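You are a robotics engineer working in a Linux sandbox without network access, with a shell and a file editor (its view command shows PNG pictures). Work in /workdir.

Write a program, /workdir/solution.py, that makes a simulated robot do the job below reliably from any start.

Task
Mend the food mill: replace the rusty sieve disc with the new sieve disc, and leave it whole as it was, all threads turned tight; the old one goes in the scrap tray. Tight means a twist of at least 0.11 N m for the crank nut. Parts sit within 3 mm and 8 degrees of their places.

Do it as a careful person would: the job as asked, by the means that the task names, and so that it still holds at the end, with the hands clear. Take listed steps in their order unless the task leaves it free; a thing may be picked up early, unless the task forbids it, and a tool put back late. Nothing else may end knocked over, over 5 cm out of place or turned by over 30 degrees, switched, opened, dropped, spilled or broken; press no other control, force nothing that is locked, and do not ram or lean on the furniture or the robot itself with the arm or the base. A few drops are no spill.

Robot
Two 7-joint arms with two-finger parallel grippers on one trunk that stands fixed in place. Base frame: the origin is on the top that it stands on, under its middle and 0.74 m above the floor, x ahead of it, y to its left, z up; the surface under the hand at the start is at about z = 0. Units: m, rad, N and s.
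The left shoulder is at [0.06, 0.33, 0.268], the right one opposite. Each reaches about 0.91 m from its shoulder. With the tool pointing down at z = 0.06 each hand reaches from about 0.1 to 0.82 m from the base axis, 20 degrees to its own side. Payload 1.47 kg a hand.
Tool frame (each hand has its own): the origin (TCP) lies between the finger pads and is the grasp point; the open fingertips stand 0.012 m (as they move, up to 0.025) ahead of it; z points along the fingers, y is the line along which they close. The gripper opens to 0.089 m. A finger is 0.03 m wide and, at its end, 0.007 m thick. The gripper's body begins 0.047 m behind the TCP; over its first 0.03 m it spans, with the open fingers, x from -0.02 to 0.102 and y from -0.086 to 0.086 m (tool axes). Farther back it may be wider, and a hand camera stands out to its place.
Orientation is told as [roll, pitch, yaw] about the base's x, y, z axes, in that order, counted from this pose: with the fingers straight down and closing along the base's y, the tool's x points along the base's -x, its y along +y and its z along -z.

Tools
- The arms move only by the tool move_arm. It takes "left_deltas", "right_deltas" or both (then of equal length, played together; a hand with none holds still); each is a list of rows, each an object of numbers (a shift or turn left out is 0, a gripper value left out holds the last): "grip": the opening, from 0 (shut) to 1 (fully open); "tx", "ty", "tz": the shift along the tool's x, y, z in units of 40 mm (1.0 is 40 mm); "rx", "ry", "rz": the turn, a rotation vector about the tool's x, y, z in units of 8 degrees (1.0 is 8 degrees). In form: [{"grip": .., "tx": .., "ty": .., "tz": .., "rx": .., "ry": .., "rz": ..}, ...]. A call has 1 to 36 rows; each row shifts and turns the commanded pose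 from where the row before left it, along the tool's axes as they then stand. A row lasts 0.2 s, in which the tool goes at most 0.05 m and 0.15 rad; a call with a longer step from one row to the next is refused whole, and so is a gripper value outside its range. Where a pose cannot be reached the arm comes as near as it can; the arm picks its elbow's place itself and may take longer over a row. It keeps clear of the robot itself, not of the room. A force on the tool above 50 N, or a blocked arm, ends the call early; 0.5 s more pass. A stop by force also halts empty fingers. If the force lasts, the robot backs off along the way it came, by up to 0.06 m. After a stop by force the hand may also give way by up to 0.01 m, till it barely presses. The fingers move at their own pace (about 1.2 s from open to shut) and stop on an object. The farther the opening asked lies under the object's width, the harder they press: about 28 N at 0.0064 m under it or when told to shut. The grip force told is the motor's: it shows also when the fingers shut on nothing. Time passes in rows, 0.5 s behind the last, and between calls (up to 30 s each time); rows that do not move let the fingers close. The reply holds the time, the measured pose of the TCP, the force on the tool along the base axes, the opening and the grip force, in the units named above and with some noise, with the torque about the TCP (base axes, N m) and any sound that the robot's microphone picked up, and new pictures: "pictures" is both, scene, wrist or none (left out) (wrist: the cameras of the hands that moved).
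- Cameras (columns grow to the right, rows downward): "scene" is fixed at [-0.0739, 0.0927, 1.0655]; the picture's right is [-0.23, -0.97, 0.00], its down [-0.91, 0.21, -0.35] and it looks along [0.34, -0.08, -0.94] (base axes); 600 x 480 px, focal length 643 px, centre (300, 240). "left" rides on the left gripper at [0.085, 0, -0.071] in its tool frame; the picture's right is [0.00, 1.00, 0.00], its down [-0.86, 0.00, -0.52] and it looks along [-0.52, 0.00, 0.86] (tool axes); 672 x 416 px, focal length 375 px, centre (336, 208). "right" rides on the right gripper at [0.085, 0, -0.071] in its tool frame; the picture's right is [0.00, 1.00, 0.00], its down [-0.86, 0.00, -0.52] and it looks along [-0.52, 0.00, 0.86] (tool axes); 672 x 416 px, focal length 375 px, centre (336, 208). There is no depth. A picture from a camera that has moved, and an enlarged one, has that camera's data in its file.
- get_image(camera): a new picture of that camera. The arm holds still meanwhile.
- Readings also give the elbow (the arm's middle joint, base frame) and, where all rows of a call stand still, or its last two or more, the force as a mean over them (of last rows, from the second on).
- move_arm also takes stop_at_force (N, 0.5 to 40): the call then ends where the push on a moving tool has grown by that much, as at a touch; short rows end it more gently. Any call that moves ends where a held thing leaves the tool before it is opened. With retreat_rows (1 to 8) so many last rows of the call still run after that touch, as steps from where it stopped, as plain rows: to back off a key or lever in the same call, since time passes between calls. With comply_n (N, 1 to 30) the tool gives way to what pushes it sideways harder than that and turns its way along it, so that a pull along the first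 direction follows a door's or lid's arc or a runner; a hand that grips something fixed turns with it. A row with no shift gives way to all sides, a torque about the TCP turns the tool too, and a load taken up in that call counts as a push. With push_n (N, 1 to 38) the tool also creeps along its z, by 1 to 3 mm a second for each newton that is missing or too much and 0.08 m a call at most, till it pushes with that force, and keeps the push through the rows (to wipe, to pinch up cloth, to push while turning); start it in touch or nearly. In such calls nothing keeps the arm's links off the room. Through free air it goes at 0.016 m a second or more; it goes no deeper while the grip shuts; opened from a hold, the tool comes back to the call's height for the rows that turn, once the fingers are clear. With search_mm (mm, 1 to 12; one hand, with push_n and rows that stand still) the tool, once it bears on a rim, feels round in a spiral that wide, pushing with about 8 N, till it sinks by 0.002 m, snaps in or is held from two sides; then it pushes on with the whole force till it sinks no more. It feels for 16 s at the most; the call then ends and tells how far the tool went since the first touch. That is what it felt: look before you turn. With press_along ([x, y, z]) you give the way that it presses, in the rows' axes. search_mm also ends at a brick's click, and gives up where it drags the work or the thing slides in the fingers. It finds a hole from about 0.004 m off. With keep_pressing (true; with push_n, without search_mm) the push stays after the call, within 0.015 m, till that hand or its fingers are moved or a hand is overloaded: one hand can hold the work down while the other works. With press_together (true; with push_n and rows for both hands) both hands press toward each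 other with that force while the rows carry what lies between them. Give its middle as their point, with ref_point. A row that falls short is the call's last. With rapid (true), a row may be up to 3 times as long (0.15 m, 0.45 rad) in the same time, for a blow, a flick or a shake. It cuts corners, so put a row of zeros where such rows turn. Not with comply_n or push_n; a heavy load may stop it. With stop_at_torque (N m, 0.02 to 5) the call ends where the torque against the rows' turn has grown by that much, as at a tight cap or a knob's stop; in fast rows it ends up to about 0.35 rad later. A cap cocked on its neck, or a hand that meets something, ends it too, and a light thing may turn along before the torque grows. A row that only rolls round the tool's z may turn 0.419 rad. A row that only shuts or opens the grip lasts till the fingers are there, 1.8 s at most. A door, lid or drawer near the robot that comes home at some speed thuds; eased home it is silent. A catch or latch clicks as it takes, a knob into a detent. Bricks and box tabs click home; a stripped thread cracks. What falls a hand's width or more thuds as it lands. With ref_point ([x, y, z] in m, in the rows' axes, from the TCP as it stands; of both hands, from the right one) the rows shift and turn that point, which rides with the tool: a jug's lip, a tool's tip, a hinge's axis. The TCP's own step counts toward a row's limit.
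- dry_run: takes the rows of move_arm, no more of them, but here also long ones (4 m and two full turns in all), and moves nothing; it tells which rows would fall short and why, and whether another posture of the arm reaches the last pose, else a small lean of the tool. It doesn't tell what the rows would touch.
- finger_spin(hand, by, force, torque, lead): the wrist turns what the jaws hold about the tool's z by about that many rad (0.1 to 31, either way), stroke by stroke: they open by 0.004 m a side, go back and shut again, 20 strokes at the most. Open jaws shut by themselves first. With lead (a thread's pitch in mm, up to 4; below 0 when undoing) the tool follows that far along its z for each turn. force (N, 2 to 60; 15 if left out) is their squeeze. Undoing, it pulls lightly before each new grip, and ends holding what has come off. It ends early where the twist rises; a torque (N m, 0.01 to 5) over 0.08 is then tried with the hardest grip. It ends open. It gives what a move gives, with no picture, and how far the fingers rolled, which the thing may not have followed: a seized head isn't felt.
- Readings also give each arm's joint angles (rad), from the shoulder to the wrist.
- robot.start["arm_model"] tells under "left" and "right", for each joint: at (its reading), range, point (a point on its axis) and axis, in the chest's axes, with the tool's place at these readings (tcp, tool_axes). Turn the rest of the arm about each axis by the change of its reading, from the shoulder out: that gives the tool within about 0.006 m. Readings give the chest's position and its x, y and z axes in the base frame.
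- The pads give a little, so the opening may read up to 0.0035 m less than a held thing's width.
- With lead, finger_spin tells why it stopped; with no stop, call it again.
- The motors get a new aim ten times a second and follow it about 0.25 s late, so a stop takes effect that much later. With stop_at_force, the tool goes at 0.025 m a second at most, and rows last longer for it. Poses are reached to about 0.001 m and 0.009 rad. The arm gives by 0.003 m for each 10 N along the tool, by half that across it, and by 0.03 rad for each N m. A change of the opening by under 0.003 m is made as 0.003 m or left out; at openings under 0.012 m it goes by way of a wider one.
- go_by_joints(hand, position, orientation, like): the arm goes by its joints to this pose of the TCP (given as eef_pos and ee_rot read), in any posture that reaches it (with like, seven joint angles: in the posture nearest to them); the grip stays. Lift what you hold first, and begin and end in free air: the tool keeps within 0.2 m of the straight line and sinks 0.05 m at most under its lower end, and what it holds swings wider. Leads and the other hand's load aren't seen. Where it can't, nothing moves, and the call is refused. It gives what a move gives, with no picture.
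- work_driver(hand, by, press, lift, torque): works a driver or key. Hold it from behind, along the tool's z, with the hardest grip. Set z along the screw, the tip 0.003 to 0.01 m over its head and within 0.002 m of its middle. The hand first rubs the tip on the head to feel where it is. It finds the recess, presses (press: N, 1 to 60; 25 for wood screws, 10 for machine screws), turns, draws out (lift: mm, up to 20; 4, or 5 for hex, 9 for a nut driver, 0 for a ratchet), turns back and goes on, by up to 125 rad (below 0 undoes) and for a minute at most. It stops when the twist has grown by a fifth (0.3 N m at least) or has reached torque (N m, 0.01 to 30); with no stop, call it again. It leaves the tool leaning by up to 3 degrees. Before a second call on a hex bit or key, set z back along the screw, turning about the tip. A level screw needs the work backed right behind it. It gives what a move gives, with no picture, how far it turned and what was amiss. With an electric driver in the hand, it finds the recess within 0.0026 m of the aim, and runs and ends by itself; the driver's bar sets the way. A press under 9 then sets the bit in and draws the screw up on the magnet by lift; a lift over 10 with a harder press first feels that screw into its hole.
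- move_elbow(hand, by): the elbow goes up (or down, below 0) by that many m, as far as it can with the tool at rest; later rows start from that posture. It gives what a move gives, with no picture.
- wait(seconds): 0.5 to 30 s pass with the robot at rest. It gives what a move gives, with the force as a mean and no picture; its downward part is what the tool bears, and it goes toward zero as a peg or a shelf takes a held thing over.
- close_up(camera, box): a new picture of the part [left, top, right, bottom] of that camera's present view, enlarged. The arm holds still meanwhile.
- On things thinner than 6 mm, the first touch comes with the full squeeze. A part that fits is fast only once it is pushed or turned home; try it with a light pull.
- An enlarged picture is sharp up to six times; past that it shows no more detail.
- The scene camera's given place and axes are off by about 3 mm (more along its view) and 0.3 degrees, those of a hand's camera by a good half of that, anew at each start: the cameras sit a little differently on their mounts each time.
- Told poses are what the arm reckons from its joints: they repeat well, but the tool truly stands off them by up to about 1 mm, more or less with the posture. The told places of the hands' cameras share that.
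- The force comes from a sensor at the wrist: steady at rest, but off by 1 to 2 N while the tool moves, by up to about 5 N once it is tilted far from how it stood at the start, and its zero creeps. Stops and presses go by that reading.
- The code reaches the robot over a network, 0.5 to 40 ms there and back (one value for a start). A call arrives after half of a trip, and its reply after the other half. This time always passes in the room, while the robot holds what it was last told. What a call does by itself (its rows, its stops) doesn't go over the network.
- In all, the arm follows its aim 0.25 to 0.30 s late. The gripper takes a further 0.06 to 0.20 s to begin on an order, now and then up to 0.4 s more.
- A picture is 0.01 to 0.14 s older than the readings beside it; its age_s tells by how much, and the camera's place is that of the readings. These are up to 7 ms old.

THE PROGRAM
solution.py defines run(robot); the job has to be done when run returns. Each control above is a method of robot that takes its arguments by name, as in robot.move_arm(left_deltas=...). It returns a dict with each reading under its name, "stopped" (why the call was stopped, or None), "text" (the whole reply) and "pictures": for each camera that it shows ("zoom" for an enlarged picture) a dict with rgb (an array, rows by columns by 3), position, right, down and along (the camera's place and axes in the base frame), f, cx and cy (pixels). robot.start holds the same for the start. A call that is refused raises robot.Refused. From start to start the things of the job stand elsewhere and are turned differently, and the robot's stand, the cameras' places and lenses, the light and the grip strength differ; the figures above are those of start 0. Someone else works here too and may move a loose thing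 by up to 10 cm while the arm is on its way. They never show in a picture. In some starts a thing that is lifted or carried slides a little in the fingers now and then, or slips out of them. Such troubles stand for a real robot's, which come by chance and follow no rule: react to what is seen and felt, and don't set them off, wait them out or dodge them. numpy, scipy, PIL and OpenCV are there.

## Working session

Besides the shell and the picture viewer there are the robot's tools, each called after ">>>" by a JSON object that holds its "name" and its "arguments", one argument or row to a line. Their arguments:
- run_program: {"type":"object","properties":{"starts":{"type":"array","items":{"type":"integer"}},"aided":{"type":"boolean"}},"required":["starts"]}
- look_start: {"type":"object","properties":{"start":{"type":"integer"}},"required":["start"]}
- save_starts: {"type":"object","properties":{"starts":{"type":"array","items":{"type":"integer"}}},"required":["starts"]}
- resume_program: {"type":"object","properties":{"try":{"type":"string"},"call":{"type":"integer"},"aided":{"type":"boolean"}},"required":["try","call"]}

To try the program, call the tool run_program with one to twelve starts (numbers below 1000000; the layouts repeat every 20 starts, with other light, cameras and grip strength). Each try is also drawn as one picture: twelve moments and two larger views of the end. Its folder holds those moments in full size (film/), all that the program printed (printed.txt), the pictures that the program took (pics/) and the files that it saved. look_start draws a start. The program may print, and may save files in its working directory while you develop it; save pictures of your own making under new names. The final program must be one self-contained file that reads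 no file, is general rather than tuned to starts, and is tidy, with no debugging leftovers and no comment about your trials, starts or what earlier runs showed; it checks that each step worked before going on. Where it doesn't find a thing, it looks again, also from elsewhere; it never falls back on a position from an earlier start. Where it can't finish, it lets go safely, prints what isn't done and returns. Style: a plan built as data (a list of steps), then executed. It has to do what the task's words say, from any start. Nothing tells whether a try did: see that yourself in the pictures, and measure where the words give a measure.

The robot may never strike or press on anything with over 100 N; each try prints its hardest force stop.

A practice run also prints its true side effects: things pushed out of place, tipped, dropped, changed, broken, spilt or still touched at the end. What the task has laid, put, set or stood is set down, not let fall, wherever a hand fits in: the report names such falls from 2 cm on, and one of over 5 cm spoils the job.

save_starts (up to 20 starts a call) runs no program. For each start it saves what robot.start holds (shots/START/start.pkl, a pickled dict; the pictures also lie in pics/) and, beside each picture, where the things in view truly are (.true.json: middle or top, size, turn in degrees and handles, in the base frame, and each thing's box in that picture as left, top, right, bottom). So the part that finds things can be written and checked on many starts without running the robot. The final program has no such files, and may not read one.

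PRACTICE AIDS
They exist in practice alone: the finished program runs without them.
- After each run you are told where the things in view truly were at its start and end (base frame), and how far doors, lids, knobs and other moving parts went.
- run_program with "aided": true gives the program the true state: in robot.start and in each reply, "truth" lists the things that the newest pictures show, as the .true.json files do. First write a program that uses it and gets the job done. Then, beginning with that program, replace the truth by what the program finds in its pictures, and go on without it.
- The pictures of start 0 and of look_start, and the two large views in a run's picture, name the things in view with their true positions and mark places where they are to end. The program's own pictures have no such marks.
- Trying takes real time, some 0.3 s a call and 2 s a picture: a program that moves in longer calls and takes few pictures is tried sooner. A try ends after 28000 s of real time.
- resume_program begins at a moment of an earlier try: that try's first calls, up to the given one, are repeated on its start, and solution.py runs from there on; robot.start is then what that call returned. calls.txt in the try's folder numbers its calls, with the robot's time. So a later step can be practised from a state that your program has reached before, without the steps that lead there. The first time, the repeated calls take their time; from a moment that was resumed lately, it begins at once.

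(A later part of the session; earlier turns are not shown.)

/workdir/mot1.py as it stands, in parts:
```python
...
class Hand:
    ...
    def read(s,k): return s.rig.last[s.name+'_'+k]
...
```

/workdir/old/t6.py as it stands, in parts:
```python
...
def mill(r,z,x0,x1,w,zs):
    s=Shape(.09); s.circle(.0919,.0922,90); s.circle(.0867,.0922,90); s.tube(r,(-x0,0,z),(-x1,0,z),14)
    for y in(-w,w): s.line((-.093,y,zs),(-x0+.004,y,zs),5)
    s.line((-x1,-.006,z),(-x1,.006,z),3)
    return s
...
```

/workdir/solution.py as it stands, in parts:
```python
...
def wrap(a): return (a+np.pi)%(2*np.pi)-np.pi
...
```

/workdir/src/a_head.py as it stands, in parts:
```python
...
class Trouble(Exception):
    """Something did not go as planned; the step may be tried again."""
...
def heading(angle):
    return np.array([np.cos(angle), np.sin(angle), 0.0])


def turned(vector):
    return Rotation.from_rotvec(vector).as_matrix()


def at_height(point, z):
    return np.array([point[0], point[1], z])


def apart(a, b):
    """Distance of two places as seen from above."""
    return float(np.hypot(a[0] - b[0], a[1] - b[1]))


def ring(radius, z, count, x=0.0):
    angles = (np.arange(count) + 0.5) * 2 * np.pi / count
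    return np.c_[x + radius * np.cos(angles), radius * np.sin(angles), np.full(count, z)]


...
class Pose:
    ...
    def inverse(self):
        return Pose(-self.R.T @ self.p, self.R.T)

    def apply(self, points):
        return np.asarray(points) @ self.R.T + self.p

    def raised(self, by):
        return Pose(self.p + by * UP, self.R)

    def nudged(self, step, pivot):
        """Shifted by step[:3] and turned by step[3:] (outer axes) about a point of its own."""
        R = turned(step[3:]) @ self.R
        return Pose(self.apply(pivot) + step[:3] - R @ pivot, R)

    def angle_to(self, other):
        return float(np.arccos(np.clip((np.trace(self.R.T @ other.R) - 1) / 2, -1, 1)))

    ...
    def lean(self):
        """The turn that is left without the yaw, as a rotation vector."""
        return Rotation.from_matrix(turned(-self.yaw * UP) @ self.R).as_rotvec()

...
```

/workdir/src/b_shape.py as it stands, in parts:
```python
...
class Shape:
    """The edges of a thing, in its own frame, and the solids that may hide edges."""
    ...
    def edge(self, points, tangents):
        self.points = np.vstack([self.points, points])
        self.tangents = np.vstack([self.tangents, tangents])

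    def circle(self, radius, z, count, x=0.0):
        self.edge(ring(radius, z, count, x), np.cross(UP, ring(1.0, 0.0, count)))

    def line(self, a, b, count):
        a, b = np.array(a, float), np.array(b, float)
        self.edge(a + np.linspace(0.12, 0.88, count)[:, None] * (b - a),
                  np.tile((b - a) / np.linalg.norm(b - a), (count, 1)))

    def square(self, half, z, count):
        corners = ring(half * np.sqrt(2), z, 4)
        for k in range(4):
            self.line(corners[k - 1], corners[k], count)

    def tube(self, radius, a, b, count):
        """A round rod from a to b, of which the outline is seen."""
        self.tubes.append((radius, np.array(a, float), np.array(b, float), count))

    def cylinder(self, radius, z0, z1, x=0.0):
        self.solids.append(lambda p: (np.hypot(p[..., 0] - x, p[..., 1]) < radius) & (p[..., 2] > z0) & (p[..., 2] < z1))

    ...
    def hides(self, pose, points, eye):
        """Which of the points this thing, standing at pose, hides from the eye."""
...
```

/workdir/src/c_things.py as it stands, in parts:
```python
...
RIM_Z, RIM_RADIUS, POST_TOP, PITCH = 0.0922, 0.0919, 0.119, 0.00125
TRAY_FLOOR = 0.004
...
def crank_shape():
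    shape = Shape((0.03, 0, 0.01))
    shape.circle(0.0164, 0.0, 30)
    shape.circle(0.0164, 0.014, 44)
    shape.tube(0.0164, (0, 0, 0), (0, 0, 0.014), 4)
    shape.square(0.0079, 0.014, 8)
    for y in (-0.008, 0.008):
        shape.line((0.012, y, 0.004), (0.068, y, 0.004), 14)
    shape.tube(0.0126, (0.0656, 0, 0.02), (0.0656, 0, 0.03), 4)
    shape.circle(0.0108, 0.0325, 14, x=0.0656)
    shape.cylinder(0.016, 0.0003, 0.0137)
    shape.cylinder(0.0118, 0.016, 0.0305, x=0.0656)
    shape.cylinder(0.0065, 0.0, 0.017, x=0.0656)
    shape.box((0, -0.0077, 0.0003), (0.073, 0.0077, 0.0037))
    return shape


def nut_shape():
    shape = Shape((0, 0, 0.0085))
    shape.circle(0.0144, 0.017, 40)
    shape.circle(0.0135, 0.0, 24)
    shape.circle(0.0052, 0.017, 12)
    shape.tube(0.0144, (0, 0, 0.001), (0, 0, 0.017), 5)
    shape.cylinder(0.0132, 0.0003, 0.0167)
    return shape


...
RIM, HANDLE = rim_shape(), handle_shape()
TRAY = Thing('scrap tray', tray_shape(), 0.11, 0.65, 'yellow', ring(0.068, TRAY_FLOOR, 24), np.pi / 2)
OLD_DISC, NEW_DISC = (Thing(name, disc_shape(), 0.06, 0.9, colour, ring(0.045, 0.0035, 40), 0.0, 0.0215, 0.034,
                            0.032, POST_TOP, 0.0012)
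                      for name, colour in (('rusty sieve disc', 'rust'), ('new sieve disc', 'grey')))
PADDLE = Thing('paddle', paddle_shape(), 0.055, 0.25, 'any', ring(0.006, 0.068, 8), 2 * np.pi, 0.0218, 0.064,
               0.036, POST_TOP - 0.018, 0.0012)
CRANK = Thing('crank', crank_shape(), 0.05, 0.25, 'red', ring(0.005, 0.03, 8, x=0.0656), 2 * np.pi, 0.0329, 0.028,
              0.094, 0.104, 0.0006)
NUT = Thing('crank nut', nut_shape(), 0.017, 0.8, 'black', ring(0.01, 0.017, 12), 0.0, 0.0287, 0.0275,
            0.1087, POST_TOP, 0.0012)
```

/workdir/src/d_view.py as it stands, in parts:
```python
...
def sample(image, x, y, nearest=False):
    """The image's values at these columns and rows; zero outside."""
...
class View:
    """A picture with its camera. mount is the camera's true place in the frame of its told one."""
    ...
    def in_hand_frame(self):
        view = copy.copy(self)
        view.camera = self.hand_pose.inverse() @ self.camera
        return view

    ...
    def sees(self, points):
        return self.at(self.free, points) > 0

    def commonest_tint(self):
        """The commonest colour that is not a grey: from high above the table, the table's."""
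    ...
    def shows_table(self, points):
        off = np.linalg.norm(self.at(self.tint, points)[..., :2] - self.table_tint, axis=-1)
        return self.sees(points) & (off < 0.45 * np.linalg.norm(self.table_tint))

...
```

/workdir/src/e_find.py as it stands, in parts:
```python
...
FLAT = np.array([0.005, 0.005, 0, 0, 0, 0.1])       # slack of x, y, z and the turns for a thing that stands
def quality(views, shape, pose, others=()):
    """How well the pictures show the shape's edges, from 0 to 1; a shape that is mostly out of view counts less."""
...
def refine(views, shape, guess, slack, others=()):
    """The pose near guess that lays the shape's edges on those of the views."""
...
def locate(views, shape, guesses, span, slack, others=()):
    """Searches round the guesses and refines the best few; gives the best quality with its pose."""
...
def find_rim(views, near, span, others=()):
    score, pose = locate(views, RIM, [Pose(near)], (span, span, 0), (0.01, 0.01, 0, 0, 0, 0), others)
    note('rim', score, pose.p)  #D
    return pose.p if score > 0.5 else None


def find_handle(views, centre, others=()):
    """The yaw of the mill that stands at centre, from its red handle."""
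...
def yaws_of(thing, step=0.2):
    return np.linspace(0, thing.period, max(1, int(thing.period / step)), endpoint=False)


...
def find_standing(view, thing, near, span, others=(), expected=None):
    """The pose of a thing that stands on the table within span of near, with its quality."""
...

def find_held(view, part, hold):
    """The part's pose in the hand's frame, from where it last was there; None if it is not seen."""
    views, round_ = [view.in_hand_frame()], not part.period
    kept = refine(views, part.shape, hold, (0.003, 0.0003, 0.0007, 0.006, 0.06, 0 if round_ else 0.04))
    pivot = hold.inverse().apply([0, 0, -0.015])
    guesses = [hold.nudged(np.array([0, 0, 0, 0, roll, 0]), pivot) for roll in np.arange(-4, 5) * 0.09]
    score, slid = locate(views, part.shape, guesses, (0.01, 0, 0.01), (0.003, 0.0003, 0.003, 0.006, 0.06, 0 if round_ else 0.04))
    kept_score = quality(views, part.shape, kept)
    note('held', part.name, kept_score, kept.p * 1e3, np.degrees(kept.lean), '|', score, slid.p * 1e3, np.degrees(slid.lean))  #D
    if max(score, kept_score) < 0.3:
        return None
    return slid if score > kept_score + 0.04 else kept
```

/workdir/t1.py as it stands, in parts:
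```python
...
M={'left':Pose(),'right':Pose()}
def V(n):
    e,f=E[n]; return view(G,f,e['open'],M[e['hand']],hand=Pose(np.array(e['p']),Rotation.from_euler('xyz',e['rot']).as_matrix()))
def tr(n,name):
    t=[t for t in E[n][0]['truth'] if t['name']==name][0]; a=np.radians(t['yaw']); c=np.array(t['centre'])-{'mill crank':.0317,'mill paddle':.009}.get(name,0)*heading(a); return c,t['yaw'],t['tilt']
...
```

```bash
cd /workdir; cat > t2.py <<'E'
from t1 import *
for h in ('left','right'):
    p,R=pickle.load(open(f'm2{h}.pkl','rb')); M[h]=Pose(p,R)
def nut(rt,zt,rb,zb,hr,hz):
    shape = Shape((0, 0, 0.0085))
    shape.circle(rt, zt, 40)
    shape.circle(rb, zb, 24)
    shape.circle(hr,hz, 12)
    shape.tube(0.0146, (0, 0, 0.001), (0, 0, 0.017), 5)
    shape.cylinder(0.012, 0.002, 0.015)
    return shape
S=[]
for n in (30,156,158): S.append((V(n),Pose.at((.4797,-.3525,0))))
for n in (161,164,166): S.append((V(n).in_hand_frame(),Pose.at((.0003,0,-.0274))))
S.append((V(17),Pose.at((.308,-.0905,.1087))));S.append((V(173),Pose.at((.305,-.0975,.1087))))
x=np.array([.0142,.017,.0125,0,.0042,.016])
S=[(v,locate([v],nut(*x),[p],(.003,.003,0),(.003,.003,0,0,0,0))[1]) for v,p in S]
def f(x):
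    sh=nut(*x); return [quality([v],sh,refine([v],sh,p,(.003,.003,0,0,0,0))) for v,p in S]
best=np.mean(f(x))
for st in (.0006,.0003,.0003,.00015):
    for k in range(6):
        for sg in (1,-1):
            while True:
                y=x.copy(); y[k]+=sg*st; q=np.mean(f(y))
                if q>best+1e-3: x,best=y,q
                else: break
    print(x*1e3,best,np.round(f(x),2))
sh=nut(*x)
for n in (23,26,158,161,164,166,168):
    v=V(n).in_hand_frame(); c,y,tl=tr(n,'crank nut'); t=V(n).hand_pose.inverse().apply(c+[-.001,-.0005,-.0085])
    s,p=locate([v],sh,[Pose(t)],(.004,0,.004),(0.003, 0.0003, 0.003, 0.006, 0.06, 0)); print('  ',n,(t*1e3).round(1),round(s,2),(p.p*1e3).round(1),np.degrees(p.lean[1]).round(1))
def crank(r0,r1,h,s):
    shape = Shape((0.03, 0, 0.01))
    shape.circle(r0, 0.0, 30)
    shape.circle(r1, h, 44)
    shape.tube(0.0164, (0, 0, 0), (0, 0, 0.014), 4)
    shape.square(s, h, 8)
    for y in (-0.008, 0.008):
        shape.line((0.012, y, 0.004), (0.068, y, 0.004), 14)
    shape.tube(0.0126, (0.0656, 0, 0.02), (0.0656, 0, 0.03), 4)
    shape.circle(0.0108, 0.0325, 14, x=0.0656)
    shape.cylinder(0.0155, 0.0003, 0.013)
    shape.cylinder(0.0118, 0.016, 0.0305, x=0.0656)
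    shape.box((0, -0.0077, 0.0003), (0.073, 0.0077, 0.0037))
    return shape
S=[]
for n in (46,137,139): S.append((V(n),Pose.at((.371,-.465,0),np.radians(-68.6))))
for n in (142,145,147): S.append((V(n).in_hand_frame(),Pose.at((0,0,-.028))))
x=np.array([.0164,.0164,.014,.0079]); SL=(.003,.003,0,0,0,.05)
def f(x):
    sh=crank(*x); return [quality([v],sh,refine([v],sh,p,SL)) for v,p in S]
best=np.mean(f(x)); print(best, V(139).hand_pose.p)
for st in (.0004,.0002,.0002,.0001):
    for k in range(4):
        for sg in (1,-1):
            while True:
                y=x.copy(); y[k]+=sg*st; q=np.mean(f(y))
                if q>best+1e-3: x,best=y,q
                else: break
    print(x*1e3,best,np.round(f(x),2))
sh=crank(*x)
for v,p in S:
    a=refine([v],sh,p,SL); b=refine([v],sh,p,(.003,.003,.003,.006,.06,.05)); print((a.p*1e3).round(1),(b.p*1e3).round(1),np.degrees(b.lean).round(1))
E
python3 t2.py
```

```text
[14.2 17.  11.3  0.   4.2 16. ] 0.5591123178601265 [0.58 0.56 0.5  0.61 0.6  0.57 0.51 0.54]
[14.2 17.3 11.   0.3  4.5 16.3] 0.5893864333629608 [0.64 0.63 0.5  0.58 0.61 0.6  0.55 0.6 ]
[14.2 17.6 11.   0.6  4.5 16.6] 0.6057036072015762 [0.64 0.63 0.54 0.61 0.64 0.63 0.54 0.61]
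[14.2  17.6  10.85  0.45  4.35 16.6 ] 0.6192694678902626 [0.64 0.63 0.56 0.62 0.64 0.68 0.56 0.61]
   23 [  0.8   0.5 -26.4] 0.52 [ -0.9   0.3 -25.2] 0.2
   26 [  2.1   0.1 -25.6] 0.65 [  0.8  -0.  -26. ] 0.7
   158 [  1.1  -0.8 -27.2] 0.56 [ -0.3  -0.8 -27.2] -0.3
   161 [  1.2   0.2 -27.9] 0.62 [ -0.6   0.1 -26.7] 0.4
   164 [  0.5  -0.6 -28. ] 0.59 [ -1.2  -0.4 -26.5] 0.3
   166 [  0.5  -0.3 -27.3] 0.65 [ -1.   -0.1 -26.9] 0.1
   168 [  0.8  -0.4 -27.3] 0.58 [ -0.8  -0.3 -26.9] 0.0
0.7323523759841919 [ 0.3724 -0.4648  0.0277]
[14.8 16.4 14.   7.9] 0.8105632464090983 [0.87 0.86 0.9  0.79 0.76 0.69]
[14.8 16.2 14.6  7.9] 0.818976104259491 [0.87 0.85 0.91 0.81 0.79 0.69]
[14.8 16.2 14.6  7.9] 0.818976104259491 [0.87 0.85 0.91 0.81 0.79 0.69]
[14.8 16.2 14.6  7.9] 0.818976104259491 [0.87 0.85 0.91 0.81 0.79 0.69]
[ 370.6 -464.9    0. ] [ 370.7 -464.8    0.2] [ 0.3 -0.1 -0. ]
[ 370.9 -464.6    0. ] [ 370.9 -464.4    0.4] [ 0.2 -0.1 -0. ]
[ 370.8 -464.3    0. ] [ 371.  -464.7   -0.5] [ 0.2 -0.1  0. ]
[ -1.1  -0.1 -28. ] [ -0.9  -0.1 -28.2] [-0.   0.2 -0. ]
[ -1.1   0.3 -28. ] [ -0.7   0.3 -28.5] [-0.   1.7 -0. ]
[ -1.   0. -28.] [ -1.1   0.  -27.9] [-0.   1.9 -0. ]
```

```bash
cd /workdir; cat > t3.py <<'E'
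s=open('t2.py').read()
s=s.replace("x=np.array([.0142,.017,.0125,0,.0042,.016])","x=np.array([.0143,.017,.0143,.003,.0043,.016])").replace("for k in range(6):","for k in (0,3,4,5):")
s=s.replace("sh=nut(*x)\nfor n in","sh=nut(*x)\nfor v,p in S[:3]: print((refine([v],sh,p,(.003,.003,0,0,0,0)).p*1e3).round(1),np.degrees(v.hand_pose.yaw))\nfor n in")
s=s.replace("shape.circle(r0, 0.0, 30)","shape.circle(.0163, r0, 30)").replace("x=np.array([.0164,.0164,.014,.0079])","x=np.array([.001,.0164,.014,.0079])").replace("for k in range(4):","for k in (0,1,3):").replace("shape.cylinder(0.0155, 0.0003, 0.013)","shape.cylinder(0.0155, 0.002, 0.013)").replace("shape.cylinder(0.012, 0.002, 0.015)","shape.cylinder(0.013, 0.004, 0.015)")
exec(s)
E
python3 t3.py
```

```text
[14.3 17.  14.3  3.6  4.3 16. ] 0.6177147328853607 [0.63 0.6  0.5  0.68 0.68 0.68 0.58 0.59]
[14.3 17.  14.3  3.6  4.3 16. ] 0.6177147328853607 [0.63 0.6  0.5  0.68 0.68 0.68 0.58 0.59]
[14.3 17.  14.3  3.6  4.3 16. ] 0.6177147328853607 [0.63 0.6  0.5  0.68 0.68 0.68 0.58 0.59]
[14.3 17.  14.3  3.6  4.3 16. ] 0.6177147328853607 [0.63 0.6  0.5  0.68 0.68 0.68 0.58 0.59]
[ 479.6 -352.5    0. ] -92.53268391362795
[ 479.6 -352.2    0. ] -92.99116474136804
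[ 479.9 -352.2    0. ] -92.99116474136804
   23 [  0.8   0.5 -26.4] 0.57 [  1.2   0.1 -26.4] -0.1
   26 [  2.1   0.1 -25.6] 0.7 [  2.   -0.  -26.4] 0.3
   158 [  1.1  -0.8 -27.2] 0.51 [  0.7  -0.9 -27.5] -0.6
   161 [  1.2   0.2 -27.9] 0.68 [  1.1   0.  -27.5] -0.3
   164 [  0.5  -0.6 -28. ] 0.64 [  0.8  -0.3 -27.6] -0.4
   166 [  0.5  -0.3 -27.3] 0.64 [  0.7  -0.1 -27.7] -0.6
   168 [  0.8  -0.4 -27.3] 0.57 [  0.5  -0.3 -27.5] -0.4
0.770662913719813 [ 0.3724 -0.4648  0.0277]
[ 1.4 16.4 14.   7.9] 0.7752769788106283 [0.79 0.79 0.86 0.76 0.76 0.7 ]
[ 1.4 16.2 14.   8.1] 0.7800126175085703 [0.79 0.78 0.88 0.76 0.78 0.69]
[ 1.4 16.4 14.   8.1] 0.7812102635701498 [0.79 0.79 0.87 0.76 0.78 0.7 ]
[ 1.4 16.4 14.   8.1] 0.7812102635701498 [0.79 0.79 0.87 0.76 0.78 0.7 ]
[ 370.7 -465.2    0. ] [ 371.  -465.7   -1.3] [ 0.2 -0.1  0. ]
[ 371.  -464.9    0. ] [ 371.1 -465.2   -0.7] [-0.1  0.  -0. ]
[ 371.  -464.8    0. ] [ 371.1 -465.    -0.3] [-0.4  0.2  0. ]
[ -0.5  -0.1 -28. ] [ -0.5  -0.1 -28.2] [-0.   0.6  0. ]
[ -0.5   0.2 -28. ] [ -0.6   0.3 -28.2] [-0.   0.7  0. ]
[ -0.4   0.  -28. ] [ -0.6   0.  -28. ] [-0.   0.5 -0. ]
```

```bash
cd /workdir; python3 - <<'E'
import re
p='src/c_things.py'; s=open(p).read()
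s=s.replace("""    shape.circle(0.0164, 0.0, 30)
    shape.circle(0.0164, 0.014, 44)
    shape.tube(0.0164, (0, 0, 0), (0, 0, 0.014), 4)
    shape.square(0.0079, 0.014, 8)""","""    shape.circle(0.0163, 0.0014, 30)
    shape.circle(0.0164, 0.014, 44)
    shape.tube(0.0164, (0, 0, 0.0014), (0, 0, 0.014), 4)
    shape.square(0.0081, 0.014, 8)""").replace("shape.cylinder(0.016, 0.0003, 0.0137)","shape.cylinder(0.0159, 0.0017, 0.0137)")
s=s.replace("""    shape.circle(0.0144, 0.017, 40)
    shape.circle(0.0135, 0.0, 24)
    shape.circle(0.0052, 0.017, 12)
    shape.tube(0.0144, (0, 0, 0.001), (0, 0, 0.017), 5)
    shape.cylinder(0.0132, 0.0003, 0.0167)""","""    shape.circle(0.0143, 0.017, 40)
    shape.circle(0.0143, 0.0036, 24)
    shape.circle(0.0043, 0.016, 12)
    shape.tube(0.0146, (0, 0, 0.0036), (0, 0, 0.017), 5)
    shape.cylinder(0.0135, 0.004, 0.0157)""")
open(p,'w').write(s)
p='src/e_find.py'; s=open(p).read()
i=s.index('def find_held')
s=s[:i]+'''def find_near(views, part, expected, others=(), loose=False):
    """The part's pose close to the expected one, or None. A loose part may also be higher, lower or tipped."""
    slack = FLAT * [1, 1, 1, 1, 1, part.period > 0] + np.array([0, 0, 0.003, 0.03, 0.1, 0]) * loose
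    pitches = (0, 0.12, 0.24, 0.36) if loose and part is CRANK else (None,)
    guesses = [expected if pitch is None else Pose.at(expected.p, expected.yaw, pitch) for pitch in pitches]
    score, pose = locate(views, part.shape, guesses, (0.006, 0.006, 0.004 * loose), slack, others)
    note('near', part.name, score, pose.p * 1e3, np.degrees(pose.yaw), np.degrees(pose.lean))  #D
    return pose if score > 0.36 else None


def find_held(view, part, hold):
    """The part's pose in the hand's frame, from where it last was there; None if it is not seen."""
    views, twist = [view.in_hand_frame()], 0.04 if part.period else 0
    kept = refine(views, part.shape, hold, (0.003, 0.0003, 0.0005, 0.006, 0.06, twist))
    pivot = hold.inverse().apply([0, 0, -0.015])
    guesses = [hold.nudged(np.array([0, 0, 0, 0, roll, 0]), pivot) for roll in np.arange(-4, 5) * 0.09]
    score, slid = locate(views, part.shape, guesses, (0.01, 0, 0.012), (0.003, 0.0003, 0.003, 0.006, 0.06, twist))
    kept_score = quality(views, part.shape, kept)
    note('held', part.name, kept_score, kept.p * 1e3, np.degrees(kept.lean), '|', score, slid.p * 1e3, np.degrees(slid.lean))  #D
    if max(score, kept_score) < 0.33:
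        return None
    return slid if score > kept_score + 0.05 else kept


'''
open(p,'w').write(s)
E
cat > src/f_hand.py <<'E'
# ---------------------------------------------------------------- the arms

TO_TOOL = np.array([-1.0, 1.0, -1.0])       # from a hand's axes to its tool's
STILL = {'tx': 0.0}
FULL_OPENING = 0.0888
WRIST_LIMIT = 2.75
CLEAR_Z = 0.145                             # above the mill and all that lies on the table
LOOK_DOWN = 0.45                            # the pitch at which the camera looks about straight down


class Slipped(Trouble):
    """A part has left the fingers."""

    def __init__(self, part, pose):
        super().__init__(f'the {part.name} slipped out of the fingers')
        self.part, self.pose = part, pose


class OutOfReach(Trouble):
    """The arm fell short of a pose."""


class Link:
    """The robot, with its newest readings."""

    def __init__(self, robot):
        self.robot, self.readings = robot, dict(robot.start)

    def call(self, control, **arguments):
        try:
            reply = getattr(self.robot, control)(**arguments)
        except self.robot.Refused as refusal:
            raise Trouble(f'{control} was refused: {refusal}') from refusal
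        self.readings.update(reply)
        log_call(self, control, arguments, reply)  #D
        return reply


def row_between(a, b):
    shift = TO_TOOL * (a.R.T @ (b.p - a.p)) / 0.04
    turn = TO_TOOL * Rotation.from_matrix(a.R.T @ b.R).as_rotvec() / np.radians(8)
    return dict(zip(('tx', 'ty', 'tz', 'rx', 'ry', 'rz'), map(float, np.r_[shift, turn])))


def roll_rows(angle, rate, lead=0.0):
    """Rows that turn about the fingers' axis, anticlockwise from above, and rise by lead for each turn."""
    count = max(1, int(np.ceil(abs(angle) / rate)))
    return [{'rz': float(-angle / count / np.radians(8)), 'tz': float(-lead * angle / count / (2 * np.pi) / 0.04)}] * count


def grip_row(opening):
    return {'grip': float(min(1.0, opening / FULL_OPENING))}


class Hand:
    """One arm. Its roll is the hand's yaw counted from the line out of its base; the wrist allows 0 to 2 pi."""

    def __init__(self, link, name):
        self.link, self.name = link, name
        self.side = 1 if name == 'left' else -1
        self.base = np.array([0.06, 0.33 * self.side, 0.0])
        self.mount, self.table_tint = None, None    # of its camera
        self.part, self.hold = None, None           # what it holds, with that part's pose in its frame

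    def reading(self, name):
        return self.link.readings[f'{self.name}_{name}']

    @property
    def pose(self):
        return Pose(np.array(self.reading('eef_pos')), Rotation.from_euler('xyz', self.reading('ee_rot')).as_matrix())

    @property
    def opening(self):
        return self.reading('opening')

    @property
    def wrist(self):
        return self.reading('joint angles')[6]

    @property
    def twist(self):
        return self.reading('wrist_torque')[2]

    def bearing(self, point):
        return float(np.arctan2(point[1] - self.base[1], point[0] - self.base[0]))

    def yaw_for(self, point, roll):
        return self.bearing(point) + self.side * roll

    def roll_for(self, point, yaw):
        return (self.side * (yaw - self.bearing(point))) % (2 * np.pi)

    @property
    def easy_roll(self):
        return float(np.clip(self.wrist + np.pi, 0.9, 5.4))

    def over(self, point, z, roll, pitch=0.0):
        return Pose.at(at_height(point, z), self.yaw_for(point, roll), pitch)

    def room_to_turn(self, direction):
        """How far the wrist can still turn anticlockwise (direction 1) or clockwise (-1)."""
        return WRIST_LIMIT - self.side * direction * self.wrist

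    def play(self, rows, **options):
        """Plays the rows; tells whether a stop that the options ask for ended them."""
        for first in range(0, len(rows), 36):
            stopped = self.link.call('move_arm', **{f'{self.name}_deltas': rows[first:first + 36]}, **options)['stopped']
            if self.part and self.opening < 0.008:
                part, self.part = self.part, None
                raise Slipped(part, self.pose @ self.hold)
            if stopped and options and 'asked' in stopped:
                return True
            if stopped:
                raise Trouble(stopped)
        return False

    def path(self, a, b, step):
        """Poses from a to b, the wrist's way round and wide of the arm's own base."""
        sweep, turn = wrap(self.bearing(b.p) - self.bearing(a.p)), wrap(b.yaw - a.yaw)
        if min(a.p[2], b.p[2]) > CLEAR_Z + 0.02:
            turn = min(turn + np.array([-2, 0, 2]) * np.pi,
                       key=lambda t: max(abs(self.wrist + self.side * (t - sweep)), 2.9) + 0.01 * abs(t))

        def place(share):
            point = a.p + share * (b.p - a.p)
            least = min(0.27, (1 - share) * apart(a.p, self.base) + share * apart(b.p, self.base))
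            return point + heading(self.bearing(point)) * max(0.0, least - apart(point, self.base))

        length = 20 * np.linalg.norm(np.diff([place(share) for share in np.linspace(0, 1, 21)], axis=0), axis=1).max()
        count = max(1, int(np.ceil(max(length / step, np.hypot(turn, np.linalg.norm(b.lean - a.lean)) / 0.135))))
        return [Pose(place(share), turned((a.yaw + share * turn) * UP) @ turned(a.lean + share * (b.lean - a.lean)))
                for share in np.arange(1, count + 1) / count]

    def rows_through(self, poses):
        return [row_between(a, b) for a, b in zip([self.pose] + poses, poses)]

    def go(self, target, step=0.035, opening=None):
        """Goes to the pose and comes to rest there."""
        rows = self.rows_through(self.path(self.pose, target, step))
        if opening is not None:
            rows[0].update(grip_row(opening))
        self.play(rows + [STILL] * 3)
        if np.linalg.norm(self.pose.p - target.p) > 0.008 or self.pose.angle_to(target) > 0.08:
            raise OutOfReach(f'the {self.name} hand fell short of {target.p.round(3)}')

    def settle(self, target, tolerance):
        for _ in range(5):
            if apart(self.pose.p, target.p) < tolerance and self.pose.angle_to(target) < 0.012:
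                return
            self.go(target)

    def feel(self, target, force, slowly=0.01, crawl=0.002):
        """Goes to the pose, at a crawl over the last stretch; tells whether it met a push before."""
        here = self.pose
        way = np.linalg.norm(target.p - here.p)
        near = Pose(target.p + (here.p - target.p) * slowly / way, target.R) if way > slowly else here
        poses = self.path(here, near, 0.005) * (near is not here) + self.path(near, target, crawl)
        return self.play(self.rows_through(poses), stop_at_force=force)

    def slide(self, target, force, slowly=0.01):
        """Feels on through a passing drag; tells whether it got there."""
        for _ in range(4):
            before = self.pose.p
            if not self.feel(target, force, slowly):
                return True
            if np.linalg.norm(self.pose.p - before) < 0.002:
                break
        return False

    @property
    def clear_height(self):
        """The height of the TCP from which on the fingers and their part pass over everything."""
        lowest = (self.pose @ self.hold).apply(self.part.shape.points)[:, 2].min() - self.pose.p[2] if self.part else 0
        return CLEAR_Z - min(lowest, -0.026)

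    def rise(self):
        """Straight up to the clear height; near the post, by feel."""
        here = self.pose
        up = Pose(at_height(here.p, self.clear_height), here.R)
        if here.p[2] > up.p[2] - 0.006:
            return
        if self.part and not self.slide(up, 7, slowly=0.001):
            raise Trouble(f'the {self.part.name} is caught')
        if not self.part:
            self.go(up, step=0.02)

    def travel(self, target, opening=None):
        """Goes to the pose over whatever is in the way."""
        if apart(self.pose.p, target.p) > 0.02 or self.pose.angle_to(target) > 0.3:
            self.rise()
            above = Pose(at_height(target.p, max(target.p[2], self.clear_height)), target.R)
            try:
                self.go(above, opening=opening)
            except OutOfReach:
                self.swing_to(above)
            if above.p[2] == target.p[2]:
                return
        self.go(target, step=0.02, opening=opening)

    def swing_to(self, target):
        """Reaches the pose in the arm's natural posture, high over the table."""
        self.go(Pose(at_height(self.pose.p, max(self.pose.p[2], self.clear_height + 0.1)), self.pose.R))
        high = Pose(at_height(target.p, max(target.p[2], self.pose.p[2])), target.R)
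        like = [-self.side * self.bearing(target.p), -0.5, 0.0, 2.4, 0.0, 1.3, self.roll_for(target.p, target.yaw) - np.pi]
        try:
            self.link.call('go_by_joints', hand=self.name, position=high.p.tolist(), like=[float(angle) for angle in like],
                           orientation=Rotation.from_matrix(high.R).as_euler('xyz').tolist())
        except Trouble as trouble:
            raise OutOfReach(str(trouble)) from trouble
        self.go(target)

    def rest(self):
        place = self.base + 0.32 * heading(self.side) + 0.36 * UP
        if np.linalg.norm(self.pose.p - place) > 0.03:
            self.travel(self.over(place, place[2], self.easy_roll))

    def shut_on(self, part):
        self.play([grip_row(0.0)])
        if abs(self.opening - part.width) > 0.003:
            raise Trouble(f'the fingers shut to {self.opening} m, not on the {part.name}')

    def let_go(self):
        self.part = None
        self.play([grip_row(max(self.opening + 0.016, 0.038))])

    def regrip(self, part, place, direction):
        """Opens a little, winds the wrist back for a stroke in that direction and shuts again at place."""
        upright = Pose.at(place, self.pose.yaw)
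        self.play([grip_row(part.width + 0.01)] + self.rows_through(self.path(self.pose, upright, 0.02))
                  + roll_rows(-direction * self.room_to_turn(-direction), 0.41) + [STILL, grip_row(0.0)])
        if abs(self.opening - part.width) > 0.003:
            raise Trouble(f'the {part.name} is no longer between the fingers')

    def tug(self):
        """Pulls lightly; tells whether what it holds is fast."""
        return self.feel(self.pose.raised(0.006), 3, crawl=0.0008)


E
cat > src/g_table.py <<'E'
# ---------------------------------------------------------------- free room on the table

BODY = np.array([[x, y, 0] for x in np.linspace(-0.11, 0.025, 7) for y in np.linspace(-0.086, 0.086, 8)])


class Table:
    """A map of the places where the bare table, or a thing that is known, has been seen."""
    CELL = 0.01

    def __init__(self):
        self.grid = np.stack(np.meshgrid(np.arange(-0.1, 0.9, self.CELL), np.arange(-0.9, 0.9, self.CELL), [0]), -1)[:, :, 0]
        self.known = np.zeros(self.grid.shape[:2], bool)

    def distance(self, point):
        return np.linalg.norm(self.grid[..., :2] - point[:2], axis=-1)

    def take_in(self, view):
        self.known |= view.shows_table(self.grid) & (self.distance(view.camera.p) < 1.5 * view.camera.p[2])

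    def explain(self, circles):
        for centre, radius in circles:
            self.known |= self.distance(centre) < radius + 0.025

    def room(self, circles):
        """A function that gives, for points, the distance to the nearest circle or unknown place."""
        known = cv2.morphologyEx(self.known.astype(np.uint8), cv2.MORPH_CLOSE, np.ones((3, 3), np.uint8))
        room = cv2.distanceTransform(known, cv2.DIST_L2, 5) * self.CELL
        for centre, radius in circles:
            room = np.minimum(room, self.distance(centre) - radius).astype(np.float32)
        return lambda points: sample(room, *np.moveaxis((points - self.grid[0, 0])[..., :2] / self.CELL, -1, 0))


E
cat > src/h_job.py <<'E'
# ---------------------------------------------------------------- the job

VIEWPOINTS = [((0.38, 0.30), 0.5), ((0.33, 0.22), 1.4)]     # place, mirrored for the right hand, and roll
MORE_VIEWPOINTS = [((0.36, 0.02), 0.9), ((0.42, 0.42), 2.6), ((0.26, 0.1), 4.4)]
AIMS = [(0, 0), (1, 0), (-1, 0), (0, 1), (0, -1), (2, 0), (-2, 0)]      # in units of a part's play
PALM_Z = 0.072          # the TCP's height where the palm touches the post
TIGHT = 0.165           # the twist that the nut is turned to


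class Job:
    """What is known of the scene, and the actions that the plan is made of. Each can be taken up again."""

    def __init__(self, robot):
        link = Link(robot)
        self.left, self.right = Hand(link, 'left'), Hand(link, 'right')
        self.table = Table()
        self.mill = None        # its pose, with the origin on the table
        self.seats = {part: Pose(part.seat_z * UP) for part in (OLD_DISC, NEW_DISC, PADDLE, CRANK, NUT)}
        self.fitted = {}        # the parts on the post; their poses, like the seats, in the mill's frame
        self.lying = {}         # the poses of the things on the table
        self.shunned = []       # places where something unknown lies
        self.too_far = set()    # (hand, part) where the hand fell short
        self.free_turn = 0.0    # how far the nut can surely be turned before it bears

    # -------- what is where

    def pose_of(self, thing):
        return self.mill @ self.fitted[thing] if thing in self.fitted else self.lying[thing]

    def in_the_way(self, hand, but=None):
        """The shapes, with their poses, that may hide something from this hand's camera."""
        shapes = [(part.shape, self.pose_of(part)) for part in self.fitted if part is not but]
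        return shapes + [(RIM, self.mill)] + ([(hand.part.shape, hand.pose @ hand.hold)] if hand.part else [])

    def footprints(self, tall_only=False, but=None):
        circles = [(self.mill.p, RIM_RADIUS if tall_only else 0.11)]
        circles += [(self.mill.apply([-x, 0, 0]), 0.015) for x in (0.11, 0.14, 0.17, 0.195)]
        circles += [(place, 0.05) for place in self.shunned]
        return circles + [(pose.apply(thing.shape.middle), thing.radius) for thing, pose in self.lying.items()
                          if thing is not but and (thing is PADDLE or not tall_only)]

    # -------- looking

    def look(self, hand):
        picture = hand.link.call('get_image', camera=hand.name)['pictures'][hand.name]
        view = View(picture, hand.pose, hand.opening, hand.mount or Pose())
        if hand.table_tint is None:
            hand.table_tint = view.commonest_tint()
        view.table_tint = hand.table_tint
        if not hand.part:
            self.table.take_in(view)
        log_view(self, hand, view)  #D
        return view

    def overviews(self, hand, viewpoints):
        for (x, y), roll in viewpoints:
            try:
                hand.travel(hand.over((x, y * hand.side), 0.42, roll, LOOK_DOWN), opening=None if hand.part else FULL_OPENING)
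            except OutOfReach:
                pass
            yield self.look(hand)

    def views_of(self, hand, place):
        """Views from above the place, and then of the whole table, for as long as they are asked for."""
        reach = np.clip(apart(place, hand.base), 0.26, 0.66)
        point = hand.base + reach * heading(hand.bearing(place))
        for roll in (hand.easy_roll, hand.easy_roll + (1.6 if hand.easy_roll < np.pi else -1.6)):
            hand.travel(hand.over(point, 0.32, roll, LOOK_DOWN), opening=None if hand.part else FULL_OPENING)
            yield self.look(hand)
        yield from self.overviews(hand, VIEWPOINTS + MORE_VIEWPOINTS)

    def survey(self):
        views, middle = [], np.array([0.32, 0.0, 0.0])
        for viewpoints in (VIEWPOINTS, MORE_VIEWPOINTS):
            for hand in (self.left, self.right):
                self.use(hand, calibrated=False)
                views += self.overviews(hand, viewpoints)
            centre = find_rim(views, middle, 0.4)
            yaw = None if centre is None else find_handle(views, centre)
            for thing in (TRAY, NEW_DISC):
                self.lying[thing] = max((find_standing(view, thing, middle, 0.6) for view in views), key=lambda fit: fit[0])[1]
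            if yaw is not None and all(self.lying.values()):
                self.mill = Pose.at(centre, yaw)
                self.table.explain(self.footprints())
                return
        raise Trouble('the mill, the tray and the new disc are not all to be seen')

    def use(self, hand, calibrated=True):
        """Gets the other hand out of the way."""
        (self.left if hand is self.right else self.right).rest()
        if calibrated and hand.mount is None:
            self.calibrate(hand)

    def calibrate(self, hand):
        """Looks at the mill's rim from all sides, to learn how the camera sits on the hand."""
        views = []
        for roll, z in ((0.8, 0.24), (2.35, 0.175), (3.9, 0.22), (5.45, 0.175)):
            hand.travel(hand.over(self.mill.p, z, roll), opening=0.05)
            views.append(self.look(hand))
            if self.track_mill(hand, views[-1]) > 0.015:
                raise Trouble('the mill has moved')
        mount, centre = calibrate(views, self.mill.p)
        note('mount', hand.name, mount.p * 1e3, np.degrees(mount.lean), [round(quality([view], RIM, Pose(centre)), 2) for view in views])  #D
        yaw = find_handle(views, centre)
        if yaw is None or min(quality([view], RIM, Pose(centre)) for view in views) < 0.6:
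            raise Trouble('the views of the mill do not agree')
        hand.mount, self.mill = mount, Pose.at(centre, yaw)
        return views

    def study_mill(self):
        """Notes how the crank and the paddle stand, to put them back the same way."""
        hand = self.right
        self.use(hand, calibrated=False)
        views = self.calibrate(hand)
        self.fitted = {part: self.seats[part] for part in (OLD_DISC, NUT)}
        guesses = [self.mill @ Pose.at(CRANK.seat_z * UP, yaw) for yaw in yaws_of(CRANK, 0.08)]
        score, crank = locate(views, CRANK.shape, guesses, (0.002, 0.002, 0), FLAT, self.in_the_way(hand))
        note('crank', score, crank.p, np.degrees(crank.yaw))  #D
        if score < 0.36:
            raise Trouble('the crank is not to be seen on the mill')
        self.fitted[CRANK] = self.seats[CRANK] = Pose.at(CRANK.seat_z * UP, crank.yaw - self.mill.yaw)
        seats = [Pose.at(PADDLE.seat_z * UP, self.seats[CRANK].yaw + k * np.pi / 2) for k in range(4)]
        note('paddle', [round(quality(views, PADDLE.shape, self.mill @ seat, self.in_the_way(hand)), 2) for seat in seats])  #D
        self.seats[PADDLE] = max(seats, key=lambda seat: quality(views, PADDLE.shape, self.mill @ seat, self.in_the_way(hand)))
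        self.fitted[PADDLE] = self.seats[PADDLE]

    def track_mill(self, hand, view):
        """Brings the mill's pose up to date, with more views if need be; tells by how much its place changed."""
        before = self.mill.p
        centre = find_rim([view], before, 0.014, self.in_the_way(hand))
        if centre is not None:
            yaw = find_handle([view], centre, self.in_the_way(hand))
            self.mill = Pose.at(centre, self.mill.yaw if yaw is None else yaw)
            compare('food mill bowl', self.mill)  #D
            return apart(centre, before)
        for view in self.views_of(hand, before):
            centre = find_rim([view], before, 0.25, self.in_the_way(hand)[-1:])
            yaw = None if centre is None else find_handle([view], centre, self.in_the_way(hand)[-1:])
            if yaw is not None:
                self.mill = Pose.at(centre, yaw)
                return np.inf
        raise Trouble('the mill is not to be seen')

    def track(self, hand, view, thing):
        """Brings the thing's pose up to date, with more views if need be; tells by how much its place changed."""
        if thing in self.fitted:
            return self.track_mill(hand, view)
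        before = self.lying[thing]
        _, pose = find_standing(view, thing, before.p, 0.16, self.in_the_way(hand), before)
        if pose is not None:
            self.lying[thing] = pose
            compare(thing.name, pose)  #D
            return apart(pose.p, before.p) + 0.03 * pose.angle_to(before) * (thing is CRANK)
        for view in self.views_of(hand, before.p):
            _, pose = find_standing(view, thing, before.p, 0.4, self.in_the_way(hand))
            if pose is not None:
                self.lying[thing] = pose
                return np.inf
        raise Trouble(f'the {thing.name} is not to be seen')

    def see_in_place(self, hand, view, part, loose=False):
        """Checks that the part is close to where it should be, and notes where exactly."""
        pose = find_near([view], part, self.pose_of(part), self.in_the_way(hand, but=part), loose)
        if pose is None:
            raise Trouble(f'the {part.name} is not where it was expected')
        compare(part.name, pose)  #D
        if part in self.fitted:
            self.fitted[part] = self.mill.inverse() @ pose
        else:
            self.lying[part] = pose
        return pose

    def check_hold(self, hand, view):
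        hold = find_held(view, hand.part, hand.hold)
        if hold is None:
            raise Trouble(f'the {hand.part.name} is not to be seen in the fingers')
        hand.hold = hold
        compare(hand.part.name, hand.pose @ hold)  #D

    # -------- choosing

    def hand_for(self, part):
        """The hand that holds the part, or else the one that reaches it best."""
        def awkwardness(hand):
            reach = apart(self.pose_of(part).p, hand.base)
            usual = self.left if part is OLD_DISC else self.right
            return max(0, 0.2 - reach) + max(0, reach - 0.68) + 0.001 * (hand is not usual) + ((hand, part) in self.too_far)
        hands = (self.left, self.right)
        return next((hand for hand in hands if hand.part is part), None) or min(hands, key=awkwardness)

    def yaw_at(self, hand, point, but=None, penalty=lambda yaw: 0.0):
        """The hand's yaw at a low point that leaves its body most room and turns the wrist least."""
        room = self.table.room(self.footprints(tall_only=True, but=but))

        def cost(roll):
            pose = hand.over(point, 0.0, roll)
            crowding = np.maximum(0, 0.03 - room(pose.apply(BODY)))
            return 100 * crowding.mean() + 10 * crowding.max() + 0.02 * abs(roll - hand.easy_roll) + penalty(pose.yaw)
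        return hand.yaw_for(point, min(np.arange(0.7, 5.65, 0.1), key=cost))

    def grasp_for(self, hand, part):
        pose = self.pose_of(part)
        if part is CRANK:
            return pose @ Pose(part.grip_z * UP)
        if part in self.fitted:
            return hand.over(self.mill.p, pose.p[2] + part.grip_z, hand.easy_roll)

        def strain_at_mill(yaw):
            roll = hand.roll_for(self.mill.p, yaw + (self.mill @ self.seats[part]).yaw - pose.yaw)
            return max(0.0, abs(roll - np.pi) - 2.2) * (part is PADDLE)
        return Pose.at(pose.p + part.grip_z * UP, self.yaw_at(hand, pose.p, part, strain_at_mill))

    def spot_for(self, hand, part):
        """A free place for the part: near the mill, in easy reach, and away from all that is tall or unknown."""
        spots = self.table.grid.reshape(-1, 3)
        reach = np.linalg.norm(spots - hand.base, axis=1)
        way = self.mill.p + np.linspace(0.3, 0.9, 5)[:, None, None] * (spots - self.mill.p)
        extent = part.radius + part.shape.middle[0]
        cost = (np.linalg.norm(spots - self.mill.p, axis=1)
                + 12 * np.maximum(0, extent + 0.04 - self.table.room(self.footprints(but=part))(spots))
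                + 5 * np.maximum(0, 0.13 - self.table.room(self.footprints(tall_only=True, but=part))(spots))
                + 5 * np.maximum(0, 0.06 - self.table.room([])(way)).max(axis=0)
                + 5 * (np.maximum(0, 0.28 - reach) + np.maximum(0, reach - 0.58)))
        log_map(self, spots[cost.argmin()], cost.min())  #D
        return spots[cost.argmin()]

    def upright(self, hand, point, hand_yaw):
        """The pose of the held part when it stands upright at the point and the hand has about this yaw."""
        return Pose.at(point, hand_yaw + hand.hold.yaw)

    # -------- taking a part

    def fetch(self, part):
        """Gets the part into a hand, from the mill or from the table; gives that hand."""
        hand = self.hand_for(part)
        if hand.part is part:
            return hand
        self.use(hand)
        try:
            self.grip(hand, part)
        except OutOfReach:
            self.too_far ^= {(hand, part)}
            raise
        if part is NUT and part in self.fitted:
            self.unscrew(hand)
        hold = hand.pose.inverse() @ self.pose_of(part)
        hand.part, hand.hold = part, Pose(hold.p * [1, 0, 1], hold.R)
        self.fitted.pop(part, None)
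        self.lying.pop(part, None)
        hand.rise()
        return hand

    def grip(self, hand, part):
        """Follows the part if it has been moved, comes down round it by feel, and shuts the fingers."""
        def above(grasp):
            return Pose(at_height(grasp.p, max(grasp.p[2] + 0.055, 0.175 if part in self.fitted else 0.095)), grasp.R)

        for _ in range(5):
            hand.travel(above(self.grasp_for(hand, part)), opening=part.width + 0.02)
            view = self.look(hand)
            if self.track(hand, view, part) < 0.012:
                break
        else:
            raise Trouble(f'the {part.name} does not stay in its place')
        if part is CRANK and part in self.fitted:
            self.see_in_place(hand, view, part, loose=True)
        grasp = self.grasp_for(hand, part)
        hand.settle(above(grasp), 0.001)
        on_palm = part in self.fitted and grasp.p[2] < PALM_Z
        if hand.feel(grasp, 3, slowly=0.014 if on_palm else 0.004) and not (on_palm and hand.pose.p[2] < PALM_Z + 0.002):
            raise Trouble(f'the hand met something on its way down to the {part.name}')
        hand.play([STILL])
        pose = self.see_in_place(hand, self.look(hand), part, loose=part is CRANK and part in self.fitted)
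        off = hand.pose.inverse().apply(pose.apply(part.grip_z * UP * (part is CRANK))) * [1, 1, 0]
        if np.linalg.norm(off) > 0.0012:
            hand.go(Pose(hand.pose.apply(off), hand.pose.R))
        hand.shut_on(part)

    def nut_turned(self, angle):
        nut = self.fitted[NUT]
        self.fitted[NUT] = Pose(max(NUT.seat_z, nut.p[2] + PITCH * angle / (2 * np.pi)) * UP)
        self.free_turn = max(0.0, self.free_turn + angle)

    def regrip_nut(self, hand, direction):
        hand.regrip(NUT, self.pose_of(NUT).p + NUT.grip_z * UP, direction)

    def unscrew(self, hand):
        """Turns the gripped nut stroke by stroke, until a light pull shows it to be off its thread."""
        self.nut_turned(0.0)
        if hand.room_to_turn(1) < 2:
            self.regrip_nut(hand, 1)
        hand.play(roll_rows(0.65, 0.06, PITCH))
        for _ in range(16):
            angle = hand.room_to_turn(1)
            hand.play(roll_rows(angle, 0.41, PITCH) + [STILL])
            height = hand.pose.p[2]
            fast = hand.tug()
            note('undo', self.free_turn, fast, hand.pose.p, height, hand.reading('force'), hand.opening, hand.wrist)  #D
            if not fast:
                self.fitted[NUT] = self.mill.inverse() @ hand.pose.raised(-NUT.grip_z)
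                return
            self.nut_turned(angle)
            self.regrip_nut(hand, 1)
        raise Trouble('the nut does not come off')

    # -------- putting a part down

    def set_down(self, hand, pose):
        """Lowers the held part by feel until it stands at pose, lets go and checks that it stays."""
        part, target = hand.part, pose @ hand.hold.inverse()
        hand.go(target.raised(0.024), step=0.01)
        if not hand.feel(target.raised(-0.014), 3, slowly=0.024, crawl=0.0025) or hand.pose.p[2] > target.p[2] + 0.008:
            self.shunned.append(pose.p)
            raise Trouble(f'the {part.name} did not come to stand')
        note('contact', hand.pose.p[2] - target.p[2])  #D
        self.lying[part] = pose
        hand.let_go()
        hand.go(Pose(at_height(hand.pose.p, hand.pose.p[2] + 0.07), hand.pose.R), step=0.02)
        self.see_in_place(hand, self.look(hand), part)

    def lay_aside(self, part):
        if part not in self.fitted and part in self.lying:
            return
        hand = self.fetch(part)
        spot = self.spot_for(hand, part)
        yaw = self.yaw_at(hand, spot)
        hand.travel(self.upright(hand, spot + 0.08 * UP, yaw) @ hand.hold.inverse())
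        view = self.look(hand)
        self.check_hold(hand, view)
        ground = spot + np.vstack([ring(share * (part.radius + 0.015), 0.0, 16) for share in (0.3, 0.65, 1.0)])
        ground = ground[view.sees(ground) & ~part.shape.hides(hand.pose @ hand.hold, ground, view.camera.p)]
        note('ground', len(ground), view.shows_table(ground).sum())  #D
        if np.count_nonzero(~view.shows_table(ground)) > 8:
            self.shunned.append(spot)
            raise Trouble('something lies on the chosen place')
        self.set_down(hand, self.upright(hand, spot, yaw))

    def scrap(self, part):
        hand = self.fetch(part)
        for z in (0.13, 0.06):
            for _ in range(5):
                yaw = self.yaw_at(hand, self.lying[TRAY].p) if z > 0.1 else hand.pose.yaw
                hand.travel(self.upright(hand, self.lying[TRAY].p + z * UP, yaw) @ hand.hold.inverse())
                view = self.look(hand)
                self.check_hold(hand, view)
                if self.track(hand, view, TRAY) < 0.012:
                    break
            else:
                raise Trouble('the tray does not stay in its place')
        self.set_down(hand, self.upright(hand, self.lying[TRAY].p + TRAY_FLOOR * UP, hand.pose.yaw))

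    # -------- putting a part on the post

    def seat_of(self, hand, part):
        """Where the held part has to come to lie."""
        if part is CRANK:
            paddle = self.pose_of(PADDLE)
            return Pose.at(at_height(paddle.p, part.seat_z), paddle.yaw + self.seats[CRANK].yaw - self.seats[PADDLE].yaw)
        if part is PADDLE:
            return self.mill @ self.seats[part] @ Pose.at((0, 0, 0), 0.035)     # tightening drags it back by that
        roll = np.pi + hand.side * 2.6 if part is NUT else hand.easy_roll
        return self.upright(hand, at_height(self.mill.p, part.seat_z), hand.yaw_for(self.mill.p, roll))

    def aim(self, hand, part):
        """Holds the part over the post and looks; gives the part's seat."""
        for _ in range(5):
            seat = self.seat_of(hand, part)
            hand.travel(Pose(at_height(seat.p, CLEAR_Z + 0.002), seat.R) @ hand.hold.inverse())
            view = self.look(hand)
            self.check_hold(hand, view)
            if self.track_mill(hand, view) < 0.008:
                if part is CRANK:
                    self.see_in_place(hand, view, PADDLE)
                return self.seat_of(hand, part)
        raise Trouble('the mill does not stay in its place')

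    def fit(self, part):
        """Slides the part onto the post, trying next to the aim where it meets an edge."""
        if part not in self.fitted:
            hand = self.fetch(part)
            seat = self.aim(hand, part)
            for x, y in AIMS:
                if self.enter(hand, part, Pose(seat.p + hand.pose.R @ [x, y, 0] * part.play, seat.R)):
                    break
            else:
                raise Trouble(f'the {part.name} does not go onto the post')
            self.fitted[part] = self.mill.inverse() @ seat
            hand.let_go()
        hand = self.hand_for(part)
        hand.rise()
        view = self.look(hand)
        if self.track_mill(hand, view) > 0.015:
            raise Trouble('the mill has moved')
        height = self.see_in_place(hand, view, part, loose=True).p[2] - part.seat_z
        if height > 0.005:
            raise Trouble(f'the {part.name} stands {height:.3f} m too high')
        if part is not CRANK:
            self.fitted[part] = Pose.at(part.seat_z * UP, self.fitted[part].yaw)

    def over_entry(self, hand, part, seat):
        """Brings the part to just above where it slides on; gives the hand's pose for the seated part."""
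        home = seat @ hand.hold.inverse()
        start = home.raised(part.entry_z - part.seat_z + 0.004)
        if hand.pose.p[2] > start.p[2] + 0.004:
            hand.settle(Pose(at_height(start.p, hand.pose.p[2]), start.R), 0.0015)
            if hand.feel(start, 4, slowly=0.003):
                raise Trouble(f'the {part.name} met something over the post')
        else:
            hand.go(Pose(at_height(hand.pose.p, start.p[2]), hand.pose.R))
        hand.settle(start, 0.4 * part.play)
        return home

    def enter(self, hand, part, seat):
        """One try at sliding the part down to that seat; tells whether it got there."""
        home = self.over_entry(hand, part, seat)
        depth = part.entry_z - part.seat_z
        note('enter', hand.pose.p, home.p)  #D
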